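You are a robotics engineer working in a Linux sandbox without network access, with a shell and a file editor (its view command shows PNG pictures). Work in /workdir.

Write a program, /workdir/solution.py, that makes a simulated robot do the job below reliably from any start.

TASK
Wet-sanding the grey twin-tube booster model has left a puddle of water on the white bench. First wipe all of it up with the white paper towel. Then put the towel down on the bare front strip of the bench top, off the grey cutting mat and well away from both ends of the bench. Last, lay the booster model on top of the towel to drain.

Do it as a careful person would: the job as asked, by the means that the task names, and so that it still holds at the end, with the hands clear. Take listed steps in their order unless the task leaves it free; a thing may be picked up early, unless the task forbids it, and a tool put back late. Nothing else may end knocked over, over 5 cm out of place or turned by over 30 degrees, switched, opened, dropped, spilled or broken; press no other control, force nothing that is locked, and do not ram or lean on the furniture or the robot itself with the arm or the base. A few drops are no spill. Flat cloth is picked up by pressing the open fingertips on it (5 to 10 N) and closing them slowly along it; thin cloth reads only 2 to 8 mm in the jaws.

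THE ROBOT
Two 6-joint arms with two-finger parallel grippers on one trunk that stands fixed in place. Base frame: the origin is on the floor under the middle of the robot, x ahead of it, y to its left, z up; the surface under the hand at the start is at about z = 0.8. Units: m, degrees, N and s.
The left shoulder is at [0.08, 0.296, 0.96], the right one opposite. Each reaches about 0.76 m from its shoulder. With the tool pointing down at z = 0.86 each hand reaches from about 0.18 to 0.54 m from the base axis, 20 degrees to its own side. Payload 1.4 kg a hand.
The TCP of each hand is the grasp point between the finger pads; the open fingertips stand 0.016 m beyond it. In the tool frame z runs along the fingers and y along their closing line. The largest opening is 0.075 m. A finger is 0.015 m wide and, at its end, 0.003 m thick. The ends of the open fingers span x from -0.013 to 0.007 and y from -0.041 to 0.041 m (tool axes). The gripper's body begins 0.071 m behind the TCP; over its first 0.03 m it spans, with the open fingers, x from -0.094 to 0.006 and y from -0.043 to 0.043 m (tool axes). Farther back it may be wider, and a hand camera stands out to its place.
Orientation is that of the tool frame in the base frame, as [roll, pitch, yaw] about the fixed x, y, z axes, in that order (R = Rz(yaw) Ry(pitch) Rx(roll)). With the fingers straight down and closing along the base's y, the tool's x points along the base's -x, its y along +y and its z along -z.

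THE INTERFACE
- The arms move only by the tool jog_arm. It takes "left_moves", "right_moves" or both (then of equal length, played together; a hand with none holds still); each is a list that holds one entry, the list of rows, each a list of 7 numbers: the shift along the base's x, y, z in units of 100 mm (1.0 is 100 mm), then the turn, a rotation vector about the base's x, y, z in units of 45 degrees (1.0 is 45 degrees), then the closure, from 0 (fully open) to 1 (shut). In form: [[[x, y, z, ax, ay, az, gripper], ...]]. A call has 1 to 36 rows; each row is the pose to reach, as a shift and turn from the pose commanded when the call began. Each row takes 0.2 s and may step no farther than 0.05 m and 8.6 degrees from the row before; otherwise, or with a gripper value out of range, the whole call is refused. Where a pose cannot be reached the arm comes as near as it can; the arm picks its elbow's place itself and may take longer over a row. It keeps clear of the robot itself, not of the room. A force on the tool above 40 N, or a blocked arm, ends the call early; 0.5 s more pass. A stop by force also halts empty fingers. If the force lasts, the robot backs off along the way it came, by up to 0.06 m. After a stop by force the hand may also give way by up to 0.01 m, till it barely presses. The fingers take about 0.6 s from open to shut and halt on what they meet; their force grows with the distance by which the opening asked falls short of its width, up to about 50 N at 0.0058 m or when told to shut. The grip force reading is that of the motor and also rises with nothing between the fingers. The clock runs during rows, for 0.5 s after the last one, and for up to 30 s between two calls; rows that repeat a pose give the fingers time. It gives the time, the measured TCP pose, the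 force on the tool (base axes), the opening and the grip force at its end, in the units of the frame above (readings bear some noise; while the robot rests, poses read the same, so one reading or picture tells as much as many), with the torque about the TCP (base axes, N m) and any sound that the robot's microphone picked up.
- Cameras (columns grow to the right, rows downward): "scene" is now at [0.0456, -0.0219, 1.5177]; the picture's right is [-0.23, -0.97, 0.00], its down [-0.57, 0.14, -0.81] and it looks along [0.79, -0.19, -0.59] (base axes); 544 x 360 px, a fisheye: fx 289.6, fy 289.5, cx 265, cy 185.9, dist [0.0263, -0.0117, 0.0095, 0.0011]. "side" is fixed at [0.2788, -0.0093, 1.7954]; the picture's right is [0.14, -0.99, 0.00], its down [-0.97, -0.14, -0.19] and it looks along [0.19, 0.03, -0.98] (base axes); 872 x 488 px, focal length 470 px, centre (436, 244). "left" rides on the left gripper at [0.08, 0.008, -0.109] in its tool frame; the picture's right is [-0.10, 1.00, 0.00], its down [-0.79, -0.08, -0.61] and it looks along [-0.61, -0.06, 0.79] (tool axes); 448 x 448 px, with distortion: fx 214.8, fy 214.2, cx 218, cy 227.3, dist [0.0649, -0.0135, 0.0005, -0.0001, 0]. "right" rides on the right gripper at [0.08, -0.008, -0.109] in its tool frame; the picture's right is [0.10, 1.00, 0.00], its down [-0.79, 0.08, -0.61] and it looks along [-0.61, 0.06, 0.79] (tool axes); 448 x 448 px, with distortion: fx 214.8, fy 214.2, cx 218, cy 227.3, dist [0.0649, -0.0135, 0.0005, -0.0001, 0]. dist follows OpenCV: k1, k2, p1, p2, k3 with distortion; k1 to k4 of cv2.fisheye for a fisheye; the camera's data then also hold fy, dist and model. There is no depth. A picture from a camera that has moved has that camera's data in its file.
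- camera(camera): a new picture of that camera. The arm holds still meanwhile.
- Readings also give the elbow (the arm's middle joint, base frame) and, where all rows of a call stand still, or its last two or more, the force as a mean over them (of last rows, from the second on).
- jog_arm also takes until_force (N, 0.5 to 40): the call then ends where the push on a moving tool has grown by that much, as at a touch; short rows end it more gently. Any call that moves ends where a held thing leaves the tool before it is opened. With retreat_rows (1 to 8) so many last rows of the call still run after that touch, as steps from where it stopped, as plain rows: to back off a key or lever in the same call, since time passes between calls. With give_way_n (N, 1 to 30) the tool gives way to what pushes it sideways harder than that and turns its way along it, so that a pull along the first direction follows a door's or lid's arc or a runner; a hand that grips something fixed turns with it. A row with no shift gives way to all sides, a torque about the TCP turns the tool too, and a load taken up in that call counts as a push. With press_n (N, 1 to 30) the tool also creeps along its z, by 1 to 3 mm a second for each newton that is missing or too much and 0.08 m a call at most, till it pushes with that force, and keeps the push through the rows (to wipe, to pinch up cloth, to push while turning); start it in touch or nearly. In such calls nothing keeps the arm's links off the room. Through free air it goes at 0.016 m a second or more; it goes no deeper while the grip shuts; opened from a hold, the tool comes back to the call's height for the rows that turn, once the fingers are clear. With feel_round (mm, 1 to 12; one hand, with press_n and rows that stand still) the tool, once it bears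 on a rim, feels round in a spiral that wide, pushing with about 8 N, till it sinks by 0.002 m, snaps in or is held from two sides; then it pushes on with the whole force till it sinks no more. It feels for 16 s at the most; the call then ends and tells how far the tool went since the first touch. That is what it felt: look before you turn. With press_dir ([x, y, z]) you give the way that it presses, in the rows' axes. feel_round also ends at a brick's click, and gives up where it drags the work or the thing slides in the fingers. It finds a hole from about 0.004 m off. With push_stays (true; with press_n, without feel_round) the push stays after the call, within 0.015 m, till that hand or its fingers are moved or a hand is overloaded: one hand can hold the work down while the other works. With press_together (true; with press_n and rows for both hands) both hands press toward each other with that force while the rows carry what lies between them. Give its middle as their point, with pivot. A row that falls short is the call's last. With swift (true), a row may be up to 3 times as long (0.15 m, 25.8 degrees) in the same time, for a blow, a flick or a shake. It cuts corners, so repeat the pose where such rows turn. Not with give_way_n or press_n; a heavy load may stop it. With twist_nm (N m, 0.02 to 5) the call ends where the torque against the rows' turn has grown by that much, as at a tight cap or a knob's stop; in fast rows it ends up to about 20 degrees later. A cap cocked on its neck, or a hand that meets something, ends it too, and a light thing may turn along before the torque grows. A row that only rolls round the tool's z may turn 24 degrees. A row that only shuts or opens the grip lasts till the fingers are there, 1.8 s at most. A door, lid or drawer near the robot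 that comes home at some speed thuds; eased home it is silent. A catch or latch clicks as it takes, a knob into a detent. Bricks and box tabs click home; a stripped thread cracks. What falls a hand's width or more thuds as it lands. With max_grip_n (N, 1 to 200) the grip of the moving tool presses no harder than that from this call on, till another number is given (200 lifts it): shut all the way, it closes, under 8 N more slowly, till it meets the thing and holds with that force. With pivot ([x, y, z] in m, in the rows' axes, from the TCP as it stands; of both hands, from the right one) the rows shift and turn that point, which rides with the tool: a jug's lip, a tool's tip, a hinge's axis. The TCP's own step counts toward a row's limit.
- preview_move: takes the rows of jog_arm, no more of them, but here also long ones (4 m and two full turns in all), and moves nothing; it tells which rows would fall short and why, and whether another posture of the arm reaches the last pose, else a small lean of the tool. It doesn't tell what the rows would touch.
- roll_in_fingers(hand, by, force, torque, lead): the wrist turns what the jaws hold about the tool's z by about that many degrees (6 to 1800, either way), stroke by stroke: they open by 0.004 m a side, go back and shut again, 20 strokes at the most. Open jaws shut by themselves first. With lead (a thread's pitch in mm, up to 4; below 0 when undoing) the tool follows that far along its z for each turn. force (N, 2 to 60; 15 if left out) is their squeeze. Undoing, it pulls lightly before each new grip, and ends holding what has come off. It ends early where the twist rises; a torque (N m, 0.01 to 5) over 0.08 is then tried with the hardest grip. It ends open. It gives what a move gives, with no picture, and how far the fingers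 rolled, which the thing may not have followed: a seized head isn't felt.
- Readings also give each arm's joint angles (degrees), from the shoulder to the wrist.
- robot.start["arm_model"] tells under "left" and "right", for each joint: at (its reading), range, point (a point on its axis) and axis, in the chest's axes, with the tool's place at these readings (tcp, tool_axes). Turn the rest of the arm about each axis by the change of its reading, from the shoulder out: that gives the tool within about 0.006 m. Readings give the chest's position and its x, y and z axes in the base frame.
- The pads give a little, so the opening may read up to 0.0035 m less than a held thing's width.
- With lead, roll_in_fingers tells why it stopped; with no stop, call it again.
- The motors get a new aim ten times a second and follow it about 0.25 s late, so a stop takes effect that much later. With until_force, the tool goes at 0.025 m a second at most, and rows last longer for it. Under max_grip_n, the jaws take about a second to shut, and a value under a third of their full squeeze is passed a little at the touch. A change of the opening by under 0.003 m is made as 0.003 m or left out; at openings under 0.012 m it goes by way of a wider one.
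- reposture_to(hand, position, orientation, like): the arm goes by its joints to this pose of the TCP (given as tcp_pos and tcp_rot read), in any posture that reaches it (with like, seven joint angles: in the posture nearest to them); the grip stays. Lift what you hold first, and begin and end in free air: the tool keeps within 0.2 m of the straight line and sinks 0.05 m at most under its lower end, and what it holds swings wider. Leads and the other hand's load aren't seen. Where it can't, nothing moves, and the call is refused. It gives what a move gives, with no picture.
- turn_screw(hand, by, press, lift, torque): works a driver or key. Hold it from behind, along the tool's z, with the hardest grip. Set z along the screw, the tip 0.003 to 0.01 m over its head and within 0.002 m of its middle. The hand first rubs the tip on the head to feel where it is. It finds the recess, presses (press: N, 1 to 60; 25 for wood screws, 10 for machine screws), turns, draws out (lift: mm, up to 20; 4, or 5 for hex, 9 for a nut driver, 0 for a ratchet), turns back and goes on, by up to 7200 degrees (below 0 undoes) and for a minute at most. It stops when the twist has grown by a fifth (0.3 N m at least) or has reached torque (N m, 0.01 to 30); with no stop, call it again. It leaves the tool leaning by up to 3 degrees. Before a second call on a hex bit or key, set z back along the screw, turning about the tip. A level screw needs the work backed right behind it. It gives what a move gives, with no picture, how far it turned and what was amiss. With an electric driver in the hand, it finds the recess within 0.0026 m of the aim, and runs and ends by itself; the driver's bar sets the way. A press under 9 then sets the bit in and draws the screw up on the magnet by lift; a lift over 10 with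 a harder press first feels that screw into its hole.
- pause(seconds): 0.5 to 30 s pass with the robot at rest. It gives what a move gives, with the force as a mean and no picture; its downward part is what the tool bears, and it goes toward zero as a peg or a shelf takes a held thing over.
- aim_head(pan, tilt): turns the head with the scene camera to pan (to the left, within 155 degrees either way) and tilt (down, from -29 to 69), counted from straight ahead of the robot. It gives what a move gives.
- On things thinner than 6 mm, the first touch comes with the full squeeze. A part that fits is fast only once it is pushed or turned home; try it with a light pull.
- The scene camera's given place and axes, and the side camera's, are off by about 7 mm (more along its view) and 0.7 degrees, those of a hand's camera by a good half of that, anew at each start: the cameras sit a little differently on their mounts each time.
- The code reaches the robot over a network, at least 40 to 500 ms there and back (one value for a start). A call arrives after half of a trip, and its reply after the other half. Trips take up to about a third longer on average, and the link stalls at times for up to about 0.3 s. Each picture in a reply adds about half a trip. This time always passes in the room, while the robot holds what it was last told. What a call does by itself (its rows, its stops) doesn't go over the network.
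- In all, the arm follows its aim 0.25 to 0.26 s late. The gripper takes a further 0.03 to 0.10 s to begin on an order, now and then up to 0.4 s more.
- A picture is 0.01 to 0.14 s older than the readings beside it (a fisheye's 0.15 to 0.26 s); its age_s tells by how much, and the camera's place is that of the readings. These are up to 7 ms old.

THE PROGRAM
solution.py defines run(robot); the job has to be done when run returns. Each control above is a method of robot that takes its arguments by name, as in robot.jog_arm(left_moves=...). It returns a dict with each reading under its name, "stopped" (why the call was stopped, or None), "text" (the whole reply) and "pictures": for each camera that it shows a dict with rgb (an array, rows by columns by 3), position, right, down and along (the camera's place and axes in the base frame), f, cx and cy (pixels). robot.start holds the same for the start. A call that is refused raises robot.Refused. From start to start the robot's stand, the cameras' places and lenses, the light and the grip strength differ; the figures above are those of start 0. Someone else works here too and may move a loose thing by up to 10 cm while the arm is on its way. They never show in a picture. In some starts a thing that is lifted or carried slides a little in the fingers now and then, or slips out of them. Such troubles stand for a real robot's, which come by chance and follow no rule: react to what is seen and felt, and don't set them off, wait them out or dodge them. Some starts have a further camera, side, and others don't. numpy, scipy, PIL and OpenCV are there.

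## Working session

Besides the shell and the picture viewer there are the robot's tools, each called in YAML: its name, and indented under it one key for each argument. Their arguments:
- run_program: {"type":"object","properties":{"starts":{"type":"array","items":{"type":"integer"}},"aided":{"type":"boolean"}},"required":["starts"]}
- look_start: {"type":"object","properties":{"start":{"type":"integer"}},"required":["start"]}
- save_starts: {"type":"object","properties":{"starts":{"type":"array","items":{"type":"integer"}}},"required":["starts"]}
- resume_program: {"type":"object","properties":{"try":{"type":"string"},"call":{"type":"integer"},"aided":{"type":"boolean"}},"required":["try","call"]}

Start 0 reads:
clock: 0.0
left_tcp_pos: [0.3175, 0.2361, 1.0147]
left_tcp_rot: [179.7, 0.2, -179.9]
left_ft_force: [0.3, 0.1, -0.7]
left_torque: [-0.06, -0.02, 0.04]
left_opening: 0.075
left_grip_force: 0.0
left_joint angles: [12.1, 8.2, 0.0, 87.9, 83.8, 90.3, 12.2]
left_elbow: [0.1161, 0.2881, 1.2211]
right_tcp_pos: [0.2635, -0.0734, 0.9908]
right_tcp_rot: [179.8, 0.4, -179.8]
right_ft_force: [-0.1, -0.5, 0.8]
right_torque: [-0.03, -0.03, 0.0]
right_opening: 0.075
right_grip_force: 0.0
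right_joint angles: [42.6, 13.6, 0.0, 86.9, 79.1, 90.2, 42.4]
right_elbow: [0.1199, -0.245, 1.2169]
chest position: [0.0001, 0.0001, 0.9599]
chest axes: [[1.0, 0.0, 0.0], [0.0, 1.0, 0.0], [0.0, 0.0, 1.0]]
head pan, tilt: [-13.5, 35.9]
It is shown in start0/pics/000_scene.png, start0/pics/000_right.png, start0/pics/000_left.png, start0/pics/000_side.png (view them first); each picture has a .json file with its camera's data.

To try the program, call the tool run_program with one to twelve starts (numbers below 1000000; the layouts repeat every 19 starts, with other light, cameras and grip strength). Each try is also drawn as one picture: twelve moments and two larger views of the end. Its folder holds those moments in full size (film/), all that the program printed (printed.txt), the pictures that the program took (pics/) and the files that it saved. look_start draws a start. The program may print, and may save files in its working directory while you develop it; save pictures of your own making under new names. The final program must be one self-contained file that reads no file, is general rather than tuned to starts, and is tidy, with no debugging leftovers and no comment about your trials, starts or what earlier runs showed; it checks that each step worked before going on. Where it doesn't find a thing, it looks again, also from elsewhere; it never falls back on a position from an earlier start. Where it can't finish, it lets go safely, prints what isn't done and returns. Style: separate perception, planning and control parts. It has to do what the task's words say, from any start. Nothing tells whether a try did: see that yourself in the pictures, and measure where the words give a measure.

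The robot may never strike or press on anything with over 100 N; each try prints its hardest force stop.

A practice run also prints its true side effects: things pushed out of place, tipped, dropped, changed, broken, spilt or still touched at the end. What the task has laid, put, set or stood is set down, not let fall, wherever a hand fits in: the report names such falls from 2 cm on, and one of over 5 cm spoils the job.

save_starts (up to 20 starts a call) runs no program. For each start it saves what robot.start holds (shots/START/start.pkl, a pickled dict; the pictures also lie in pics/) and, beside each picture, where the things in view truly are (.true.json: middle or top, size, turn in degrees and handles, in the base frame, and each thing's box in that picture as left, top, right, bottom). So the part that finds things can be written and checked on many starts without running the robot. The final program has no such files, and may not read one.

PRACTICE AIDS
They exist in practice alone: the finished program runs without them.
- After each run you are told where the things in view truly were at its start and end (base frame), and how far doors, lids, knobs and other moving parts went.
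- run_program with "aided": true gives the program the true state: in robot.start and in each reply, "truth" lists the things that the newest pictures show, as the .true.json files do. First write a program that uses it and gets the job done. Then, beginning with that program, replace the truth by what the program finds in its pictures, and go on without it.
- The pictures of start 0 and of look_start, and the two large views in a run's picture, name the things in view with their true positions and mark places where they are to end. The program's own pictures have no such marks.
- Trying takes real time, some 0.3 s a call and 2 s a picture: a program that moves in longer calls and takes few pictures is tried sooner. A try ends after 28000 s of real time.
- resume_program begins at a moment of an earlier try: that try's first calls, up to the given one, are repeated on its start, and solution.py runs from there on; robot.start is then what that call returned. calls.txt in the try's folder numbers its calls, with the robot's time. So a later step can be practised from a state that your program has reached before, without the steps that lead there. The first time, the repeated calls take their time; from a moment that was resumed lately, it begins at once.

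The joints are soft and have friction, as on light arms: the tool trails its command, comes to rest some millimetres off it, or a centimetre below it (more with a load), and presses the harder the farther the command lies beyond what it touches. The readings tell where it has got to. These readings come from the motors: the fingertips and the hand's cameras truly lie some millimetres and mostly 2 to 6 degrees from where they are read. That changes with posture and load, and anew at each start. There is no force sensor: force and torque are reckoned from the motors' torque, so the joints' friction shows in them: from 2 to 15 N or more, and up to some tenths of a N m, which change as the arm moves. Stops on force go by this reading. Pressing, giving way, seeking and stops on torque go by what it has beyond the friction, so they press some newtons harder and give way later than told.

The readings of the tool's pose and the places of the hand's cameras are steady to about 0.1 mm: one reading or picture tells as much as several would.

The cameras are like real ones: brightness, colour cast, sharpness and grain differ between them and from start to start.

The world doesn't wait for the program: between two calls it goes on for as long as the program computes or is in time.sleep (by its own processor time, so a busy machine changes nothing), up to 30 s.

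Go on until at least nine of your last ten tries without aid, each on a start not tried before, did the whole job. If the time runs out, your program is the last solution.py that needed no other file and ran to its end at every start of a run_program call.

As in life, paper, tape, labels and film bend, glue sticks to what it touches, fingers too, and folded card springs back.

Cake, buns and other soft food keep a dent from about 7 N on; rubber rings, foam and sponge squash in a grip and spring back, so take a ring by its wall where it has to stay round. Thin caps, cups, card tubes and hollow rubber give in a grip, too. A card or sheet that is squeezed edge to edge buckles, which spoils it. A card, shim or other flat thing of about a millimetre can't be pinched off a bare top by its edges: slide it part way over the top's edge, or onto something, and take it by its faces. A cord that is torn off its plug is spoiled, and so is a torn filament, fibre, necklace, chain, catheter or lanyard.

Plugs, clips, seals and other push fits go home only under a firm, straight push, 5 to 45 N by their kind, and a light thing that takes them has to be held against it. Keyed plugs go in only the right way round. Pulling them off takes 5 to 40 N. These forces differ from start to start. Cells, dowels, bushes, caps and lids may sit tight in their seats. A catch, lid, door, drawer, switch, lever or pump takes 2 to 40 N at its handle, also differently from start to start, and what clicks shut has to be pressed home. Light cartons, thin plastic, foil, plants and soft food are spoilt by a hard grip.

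```bash
cd /workdir; ls -laR . | head -50; cat start0/pics/*.json; nproc; free -g; python3 -c "import cv2, scipy, numpy; print(cv2.__version__, scipy.__version__, numpy.__version__)"; pip list 2>/dev/null
```

```text
.:
total 16
drwxr-xr-x  4 agent agent 4096 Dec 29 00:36 .
drwxr-xr-x 22 root  root  4096 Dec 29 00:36 ..
drwxr-xr-x  2 agent agent 4096 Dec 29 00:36 pics
drwxr-xr-x  3 agent agent 4096 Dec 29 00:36 start0

./pics:
total 8
drwxr-xr-x 2 agent agent 4096 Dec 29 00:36 .
drwxr-xr-x 4 agent agent 4096 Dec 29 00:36 ..

./start0:
total 12
drwxr-xr-x 3 agent agent 4096 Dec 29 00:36 .
drwxr-xr-x 4 agent agent 4096 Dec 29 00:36 ..
drwxr-xr-x 2 agent agent 4096 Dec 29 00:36 pics

./start0/pics:
total 1500
drwxr-xr-x 2 agent agent   4096 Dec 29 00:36 .
drwxr-xr-x 3 agent agent   4096 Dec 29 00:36 ..
-rw-r--r-- 1 agent agent    278 Jan  1  1970 000_left.json
-rw-r--r-- 1 agent agent 309360 Jan  1  1970 000_left.png
-rw-r--r-- 1 agent agent    277 Jan  1  1970 000_right.json
-rw-r--r-- 1 agent agent 229238 Jan  1  1970 000_right.png
-rw-r--r-- 1 agent agent    274 Jan  1  1970 000_scene.json
-rw-r--r-- 1 agent agent 325844 Jan  1  1970 000_scene.png
-rw-r--r-- 1 agent agent    199 Jan  1  1970 000_side.json
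-rw-r--r-- 1 agent agent 640568 Jan  1  1970 000_side.png
{"position": [0.2367, 0.2424, 1.1235], "right": [0.0973, 0.9952, 0.0049], "down": [0.7836, -0.0797, 0.6161], "along": [0.6136, -0.0561, -0.7877], "f": 214.8, "cx": 218.0, "cy": 227.3, "fy": 214.2, "dist": [0.0649, -0.0135, 0.0005, -0.0001, 0], "model": "radial", "age_s": 0.017}{"position": [0.1826, -0.082, 1.0995], "right": [-0.0994, 0.9951, 0.0015], "down": [0.7811, 0.0771, 0.6196], "along": [0.6164, 0.0628, -0.7849], "f": 214.8, "cx": 218.0, "cy": 227.3, "fy": 214.2, "dist": [0.0649, -0.0135, 0.0005, -0.0001, 0], "model": "radial", "age_s": 0.045}{"position": [0.0456, -0.0219, 1.5177], "right": [-0.2331, -0.9724, 0.0], "down": [-0.5702, 0.1367, -0.81], "along": [0.7877, -0.1888, -0.5864], "f": 289.6, "cx": 265.0, "cy": 185.9, "fy": 289.5, "dist": [0.0263, -0.0117, 0.0095, 0.0011], "model": "fisheye", "age_s": 0.232}{"position": [0.2788, -0.0093, 1.7954], "right": [0.1416, -0.9899, 0.0], "down": [-0.9722, -0.1391, -0.1884], "along": [0.1865, 0.0267, -0.9821], "f": 469.9, "cx": 436.0, "cy": 244.0, "age_s": 0.046}2
               total        used        free      shared  buff/cache   available
Mem:               3           0           3           0           0           3
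Swap:              0           0           0
4.12.0 1.16.1 2.3.5
```

View /workdir/start0/pics/000_scene.png

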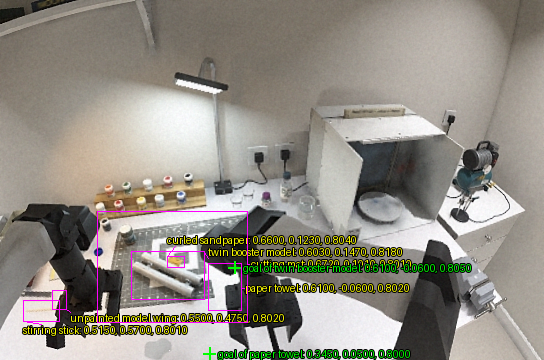

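View /workdir/start0/pics/000_side.png

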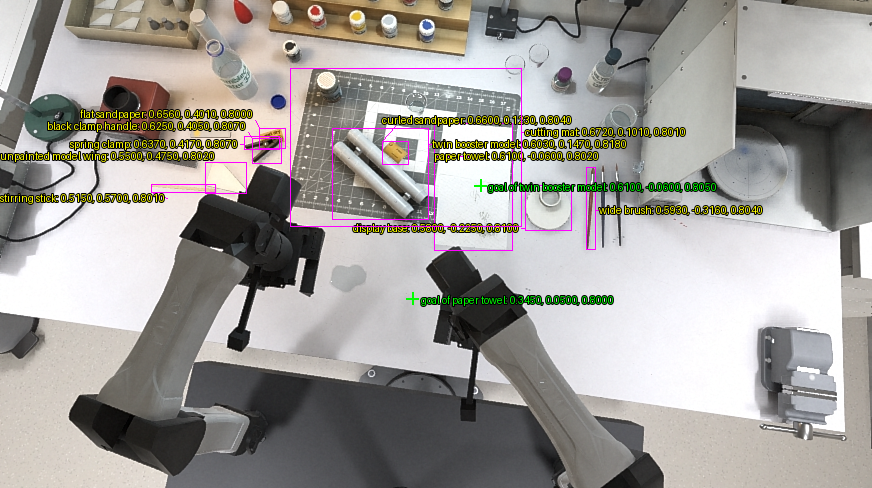

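View /workdir/start0/pics/000_left.png

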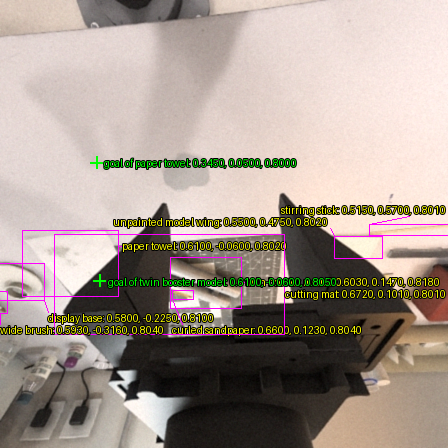

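View /workdir/start0/pics/000_right.png

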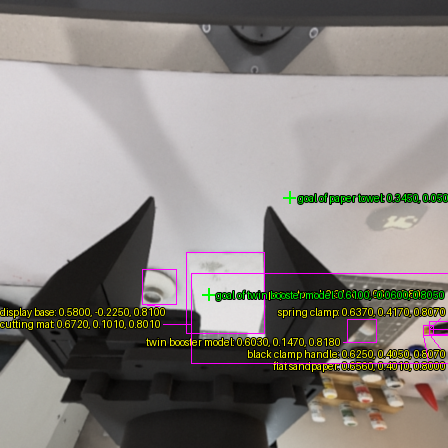

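save_starts:
  starts: [0,1,2,3,4,5,6,7,8,9,10,11,12,13,14,15,16,17,18]

```text
shots/0: start.pkl, pics/000_scene.true.json, pics/000_right.true.json, pics/000_left.true.json, pics/000_side.true.json
shots/1: start.pkl, pics/000_scene.true.json, pics/000_right.true.json, pics/000_left.true.json, pics/000_side.true.json
shots/2: start.pkl, pics/000_scene.true.json, pics/000_right.true.json, pics/000_left.true.json, pics/000_side.true.json
shots/3: start.pkl, pics/000_scene.true.json, pics/000_right.true.json, pics/000_left.true.json, pics/000_side.true.json
shots/4: start.pkl, pics/000_scene.true.json, pics/000_right.true.json, pics/000_left.true.json, pics/000_side.true.json
shots/5: start.pkl, pics/000_scene.true.json, pics/000_right.true.json, pics/000_left.true.json, pics/000_side.true.json
shots/6: start.pkl, pics/000_scene.true.json, pics/000_right.true.json, pics/000_left.true.json, pics/000_side.true.json
shots/7: start.pkl, pics/000_scene.true.json, pics/000_right.true.json, pics/000_left.true.json, pics/000_side.true.json
shots/8: start.pkl, pics/000_scene.true.json, pics/000_right.true.json, pics/000_left.true.json, pics/000_side.true.json
shots/9: start.pkl, pics/000_scene.true.json, pics/000_right.true.json, pics/000_left.true.json, pics/000_side.true.json
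shots/10: start.pkl, pics/000_scene.true.json, pics/000_right.true.json, pics/000_left.true.json, pics/000_side.true.json
shots/11: start.pkl, pics/000_scene.true.json, pics/000_right.true.json, pics/000_left.true.json, pics/000_side.true.json
shots/12: start.pkl, pics/000_scene.true.json, pics/000_right.true.json, pics/000_left.true.json, pics/000_side.true.json
shots/13: start.pkl, pics/000_scene.true.json, pics/000_right.true.json, pics/000_left.true.json, pics/000_side.true.json
shots/14: start.pkl, pics/000_scene.true.json, pics/000_right.true.json, pics/000_left.true.json, pics/000_side.true.json
shots/15: start.pkl, pics/000_scene.true.json, pics/000_right.true.json, pics/000_left.true.json, pics/000_side.true.json
shots/16: start.pkl, pics/000_scene.true.json, pics/000_right.true.json, pics/000_left.true.json, pics/000_side.true.json
shots/17: start.pkl, pics/000_scene.true.json, pics/000_right.true.json, pics/000_left.true.json, pics/000_side.true.json
shots/18: start.pkl, pics/000_scene.true.json, pics/000_right.true.json, pics/000_left.true.json, pics/000_side.true.json
```

```bash
cd /workdir; ls -la shots/0 shots/0/pics shots/1/pics; cat shots/0/pics/000_side.true.json; echo; python3 -c "
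import pickle
d=pickle.load(open('shots/0/start.pkl','rb'))
for k,v in d.items():
    if k=='pictures':
        for c,p in v.items(): print(c,{a:(b if a!='rgb' else b.shape) for a,b in p.items()})
    else: print(k,repr(v))
"
```

```text
shots/0:
total 3016
drwxr-xr-x  3 agent agent    4096 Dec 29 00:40 .
drwxr-xr-x 21 agent agent    4096 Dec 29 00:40 ..
drwxr-xr-x  2 agent agent    4096 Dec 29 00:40 pics
-rw-r--r--  1 agent agent 3073734 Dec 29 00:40 start.pkl

shots/0/pics:
total 1516
drwxr-xr-x 2 agent agent   4096 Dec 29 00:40 .
drwxr-xr-x 3 agent agent   4096 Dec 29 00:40 ..
-rw-r--r-- 1 agent agent    278 Jan  1  1970 000_left.json
-rw-r--r-- 1 agent agent 311982 Jan  1  1970 000_left.png
-rw-r--r-- 1 agent agent   2434 Jan  1  1970 000_left.true.json
-rw-r--r-- 1 agent agent    277 Jan  1  1970 000_right.json
-rw-r--r-- 1 agent agent 226603 Jan  1  1970 000_right.png
-rw-r--r-- 1 agent agent   2410 Jan  1  1970 000_right.true.json
-rw-r--r-- 1 agent agent    274 Jan  1  1970 000_scene.json
-rw-r--r-- 1 agent agent 328529 Jan  1  1970 000_scene.png
-rw-r--r-- 1 agent agent   2376 Jan  1  1970 000_scene.true.json
-rw-r--r-- 1 agent agent    199 Jan  1  1970 000_side.json
-rw-r--r-- 1 agent agent 631464 Jan  1  1970 000_side.png
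-rw-r--r-- 1 agent agent   2525 Jan  1  1970 000_side.true.json

shots/1/pics:
total 1460
drwxr-xr-x 2 agent agent   4096 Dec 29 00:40 .
drwxr-xr-x 3 agent agent   4096 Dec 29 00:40 ..
-rw-r--r-- 1 agent agent    277 Jan  1  1970 000_left.json
-rw-r--r-- 1 agent agent 276050 Jan  1  1970 000_left.png
-rw-r--r-- 1 agent agent   1811 Jan  1  1970 000_left.true.json
-rw-r--r-- 1 agent agent    278 Jan  1  1970 000_right.json
-rw-r--r-- 1 agent agent 255031 Jan  1  1970 000_right.png
-rw-r--r-- 1 agent agent   1872 Jan  1  1970 000_right.true.json
-rw-r--r-- 1 agent agent    273 Jan  1  1970 000_scene.json
-rw-r--r-- 1 agent agent 320705 Jan  1  1970 000_scene.png
-rw-r--r-- 1 agent agent   1815 Jan  1  1970 000_scene.true.json
-rw-r--r-- 1 agent agent    198 Jan  1  1970 000_side.json
-rw-r--r-- 1 agent agent 591761 Jan  1  1970 000_side.png
-rw-r--r-- 1 agent agent   1870 Jan  1  1970 000_side.true.json
{"time_s": 0.0, "things": [{"name": "paper towel", "centre": [0.61, -0.06, 0.802], "corners": [[0.754, -0.129, 0.803], [0.745, 0.026, 0.802], [0.466, 0.009, 0.803], [0.475, -0.146, 0.803]], "top_z": 0.804, "own_corners": [[0.475, -0.146, 0.803], [0.754, -0.129, 0.803], [0.745, 0.026, 0.802], [0.466, 0.009, 0.803]], "lies_open": 1.0, "box": [434, 123, 512, 250]}, {"name": "bench front", "top": [0.345, 0.05, 0.8], "size": [1.2, 0.26], "yaw": -90.0}, {"name": "twin booster model", "centre": [0.603, 0.147, 0.818], "size": [0.222, 0.075, 0.033], "yaw": -126.0, "tilt": 0, "foot_top_z": [0.802, 0.835], "box": [332, 128, 428, 219]}, {"name": "display base", "centre": [0.58, -0.225, 0.81], "size": [0.1, 0.1, 0.02], "yaw": -90.0, "tilt": 0, "foot_top_z": [0.8, 0.82], "box": [525, 185, 571, 230]}, {"name": "unpainted model wing", "centre": [0.55, 0.475, 0.802], "size": [0.09, 0.056, 0.004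], "yaw": -95.0, "tilt": 0, "foot_top_z": [0.8, 0.804], "box": [205, 162, 246, 193]}, {"name": "black clamp handle", "centre": [0.625, 0.405, 0.807], "moves": "turns", "axis": [0.01, 0.0, -1.0], "pivot": [0.635, 0.407, 0.807], "now": -0.0, "shut_open": [0.0, 40.0], "box": [252, 138, 281, 163]}, {"name": "curled sandpaper", "centre": [0.66, 0.123, 0.804], "corners": [[0.687, 0.135, 0.802], [0.66, 0.152, 0.802], [0.634, 0.112, 0.802], [0.661, 0.095, 0.802]], "top_z": 0.807, "own_corners": [[0.66, 0.152, 0.802], [0.634, 0.112, 0.802], [0.661, 0.095, 0.802], [0.687, 0.135, 0.802]], "lies_open": 1.0, "box": [382, 141, 408, 164]}, {"name": "spring clamp", "centre": [0.637, 0.417, 0.807], "size": [0.074, 0.028, 0.013], "yaw": -52.0, "tilt": 0, "foot_top_z": [0.8, 0.813], "box": [244, 136, 279, 149]}, {"name": "flat sandpaper", "centre": [0.656, 0.401, 0.8], "corners": [[0.682, 0.387, 0.8], [0.66, 0.431, 0.8], [0.629, 0.416, 0.8], [0.651, 0.371, 0.8]], "top_z": 0.8, "own_corners": [[0.629, 0.416, 0.8], [0.651, 0.371, 0.8], [0.682, 0.387, 0.8], [0.66, 0.431, 0.8]], "lies_open": 1.0, "box": [259, 128, 285, 148]}, {"name": "cutting mat", "centre": [0.672, 0.101, 0.801], "size": [0.484, 0.331, 0.002], "yaw": -90.0, "tilt": 0, "foot_top_z": [0.8, 0.802], "box": [290, 68, 521, 226]}, {"name": "stirring stick", "centre": [0.515, 0.57, 0.801], "size": [0.14, 0.006, 0.002], "yaw": -87.0, "tilt": 0, "foot_top_z": [0.8, 0.802], "box": [151, 184, 215, 192]}, {"name": "wide brush", "centre": [0.593, -0.316, 0.804], "size": [0.187, 0.008, 0.008], "yaw": 1.0, "tilt": 23, "foot_top_z": [0.797, 0.811], "box": [586, 167, 595, 249]}]}
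stopped None
text 'clock: 0.0\nleft_tcp_pos: [0.3175, 0.2361, 1.0147]\nleft_tcp_rot: [179.7, 0.2, -179.9]\nleft_ft_force: [0.3, 0.1, -0.7]\nleft_torque: [-0.06, -0.02, 0.04]\nleft_opening: 0.075\nleft_grip_force: 0.0\nleft_joint angles: [12.1, 8.2, 0.0, 87.9, 83.8, 90.3, 12.2]\nleft_elbow: [0.1161, 0.2881, 1.2211]\nright_tcp_pos: [0.2635, -0.0734, 0.9908]\nright_tcp_rot: [179.8, 0.4, -179.8]\nright_ft_force: [-0.1, -0.5, 0.8]\nright_torque: [-0.03, -0.03, 0.0]\nright_opening: 0.075\nright_grip_force: 0.0\nright_joint angles: [42.6, 13.6, 0.0, 86.9, 79.1, 90.2, 42.4]\nright_elbow: [0.1199, -0.245, 1.2169]\nchest position: [0.0001, 0.0001, 0.9599]\nchest axes: [[1.0, 0.0, 0.0], [0.0, 1.0, 0.0], [0.0, 0.0, 1.0]]\nhead pan, tilt: [-13.5, 35.9]'
clock 0.0
left_tcp_pos [0.3175, 0.2361, 1.0147]
left_tcp_rot [179.7, 0.2, -179.9]
left_ft_force [0.3, 0.1, -0.7]
left_torque [-0.06, -0.02, 0.04]
left_opening 0.075
left_grip_force 0.0
left_joint angles [12.1, 8.2, 0.0, 87.9, 83.8, 90.3, 12.2]
left_elbow [0.1161, 0.2881, 1.2211]
right_tcp_pos [0.2635, -0.0734, 0.9908]
right_tcp_rot [179.8, 0.4, -179.8]
right_ft_force [-0.1, -0.5, 0.8]
right_torque [-0.03, -0.03, 0.0]
right_opening 0.075
right_grip_force 0.0
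right_joint angles [42.6, 13.6, 0.0, 86.9, 79.1, 90.2, 42.4]
right_elbow [0.1199, -0.245, 1.2169]
chest position [0.0001, 0.0001, 0.9599]
chest axes [[1.0, 0.0, 0.0], [0.0, 1.0, 0.0], [0.0, 0.0, 1.0]]
head pan, tilt [-13.5, 35.9]
scene {'position': array([ 0.0456, -0.0219,  1.5177]), 'right': array([-0.2331, -0.9724,  0.    ]), 'down': array([-0.5702,  0.1367, -0.81  ]), 'along': array([ 0.7877, -0.1888, -0.5864]), 'f': 289.6, 'cx': 265.0, 'cy': 185.9, 'fy': 289.5, 'dist': array([ 0.0263, -0.0117,  0.0095,  0.0011]), 'model': 'fisheye', 'age_s': 0.232, 'rgb': (360, 544, 3)}
right {'position': array([ 0.1826, -0.082 ,  1.0995]), 'right': array([-0.0994,  0.9951,  0.0015]), 'down': array([0.7811, 0.0771, 0.6196]), 'along': array([ 0.6164,  0.0628, -0.7849]), 'f': 214.8, 'cx': 218.0, 'cy': 227.3, 'fy': 214.2, 'dist': array([ 0.0649, -0.0135,  0.0005, -0.0001,  0.    ]), 'model': 'radial', 'age_s': 0.045, 'rgb': (448, 448, 3)}
left {'position': array([0.2367, 0.2424, 1.1235]), 'right': array([0.0973, 0.9952, 0.0049]), 'down': array([ 0.7836, -0.0797,  0.6161]), 'along': array([ 0.6136, -0.0561, -0.7877]), 'f': 214.8, 'cx': 218.0, 'cy': 227.3, 'fy': 214.2, 'dist': array([ 0.0649, -0.0135,  0.0005, -0.0001,  0.    ]), 'model': 'radial', 'age_s': 0.017, 'rgb': (448, 448, 3)}
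side {'position': array([ 0.2788, -0.0093,  1.7954]), 'right': array([ 0.1416, -0.9899,  0.    ]), 'down': array([-0.9722, -0.1391, -0.1884]), 'along': array([ 0.1865,  0.0267, -0.9821]), 'f': 469.9, 'cx': 436.0, 'cy': 244.0, 'age_s': 0.046, 'rgb': (488, 872, 3)}
arm_model {'left': {'at': [12.14, 8.2, 0.0, 87.85, 83.79, 90.34, 12.2], 'range': [[-148.0, 173.0], [-88.0, 118.0], [0.0, 0.0], [2.0, 175.0], [-88.0, 88.0], [2.0, 178.0], [-118.0, 118.0]], 'point': [[0.06, 0.3, -0.0409], [0.0795, 0.2958, 0.0], [0.0795, 0.2958, 0.0], [0.1164, 0.2879, 0.2613], [0.3607, 0.2353, 0.2951], [0.3996, 0.227, 0.2212], [0.3611, 0.2355, 0.1858]], 'axis': [[0.0, 0.0, -1.0], [0.2102, 0.9777, 0.0], [0.0, 0.0, 0.0], [0.2102, 0.9777, 0.0], [0.2102, 0.9777, 0.0], [0.9777, -0.2102, 0.0027], [-0.0039, -0.0052, 1.0]], 'slides': [False, False, False, False, False, False, False], 'tcp': [0.3176, 0.2361, 0.0547], 'tool_axes': [[-1.0, -0.0011, -0.0039], [-0.0011, 1.0, 0.0052], [0.0039, 0.0052, -1.0]]}, 'right': {'at': [42.59, 13.57, 0.0, 86.86, 79.12, 90.16, 42.44], 'range': [[-148.0, 173.0], [-88.0, 118.0], [0.0, 0.0], [2.0, 175.0], [-88.0, 88.0], [2.0, 178.0], [-118.0, 118.0]], 'point': [[0.06, -0.3, -0.0409], [0.0747, -0.2864, 0.0], [0.0747, -0.2864, 0.0], [0.1203, -0.2445, 0.2566], [0.3057, -0.0741, 0.2713], [0.3352, -0.047, 0.1976], [0.3064, -0.0736, 0.162]], 'axis': [[0.0, 0.0, 1.0], [-0.6768, 0.7362, 0.0], [0.0, 0.0, 0.0], [-0.6768, 0.7362, 0.0], [-0.6768, 0.7362, 0.0], [-0.7362, -0.6768, -0.0078], [0.0076, 0.0033, -1.0]], 'slides': [False, False, False, False, False, False, False], 'tcp': [0.2634, -0.0733, 0.0307], 'tool_axes': [[-1.0, -0.0027, -0.0076], [-0.0027, 1.0, 0.0033], [0.0076, 0.0033, -1.0]]}}
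```

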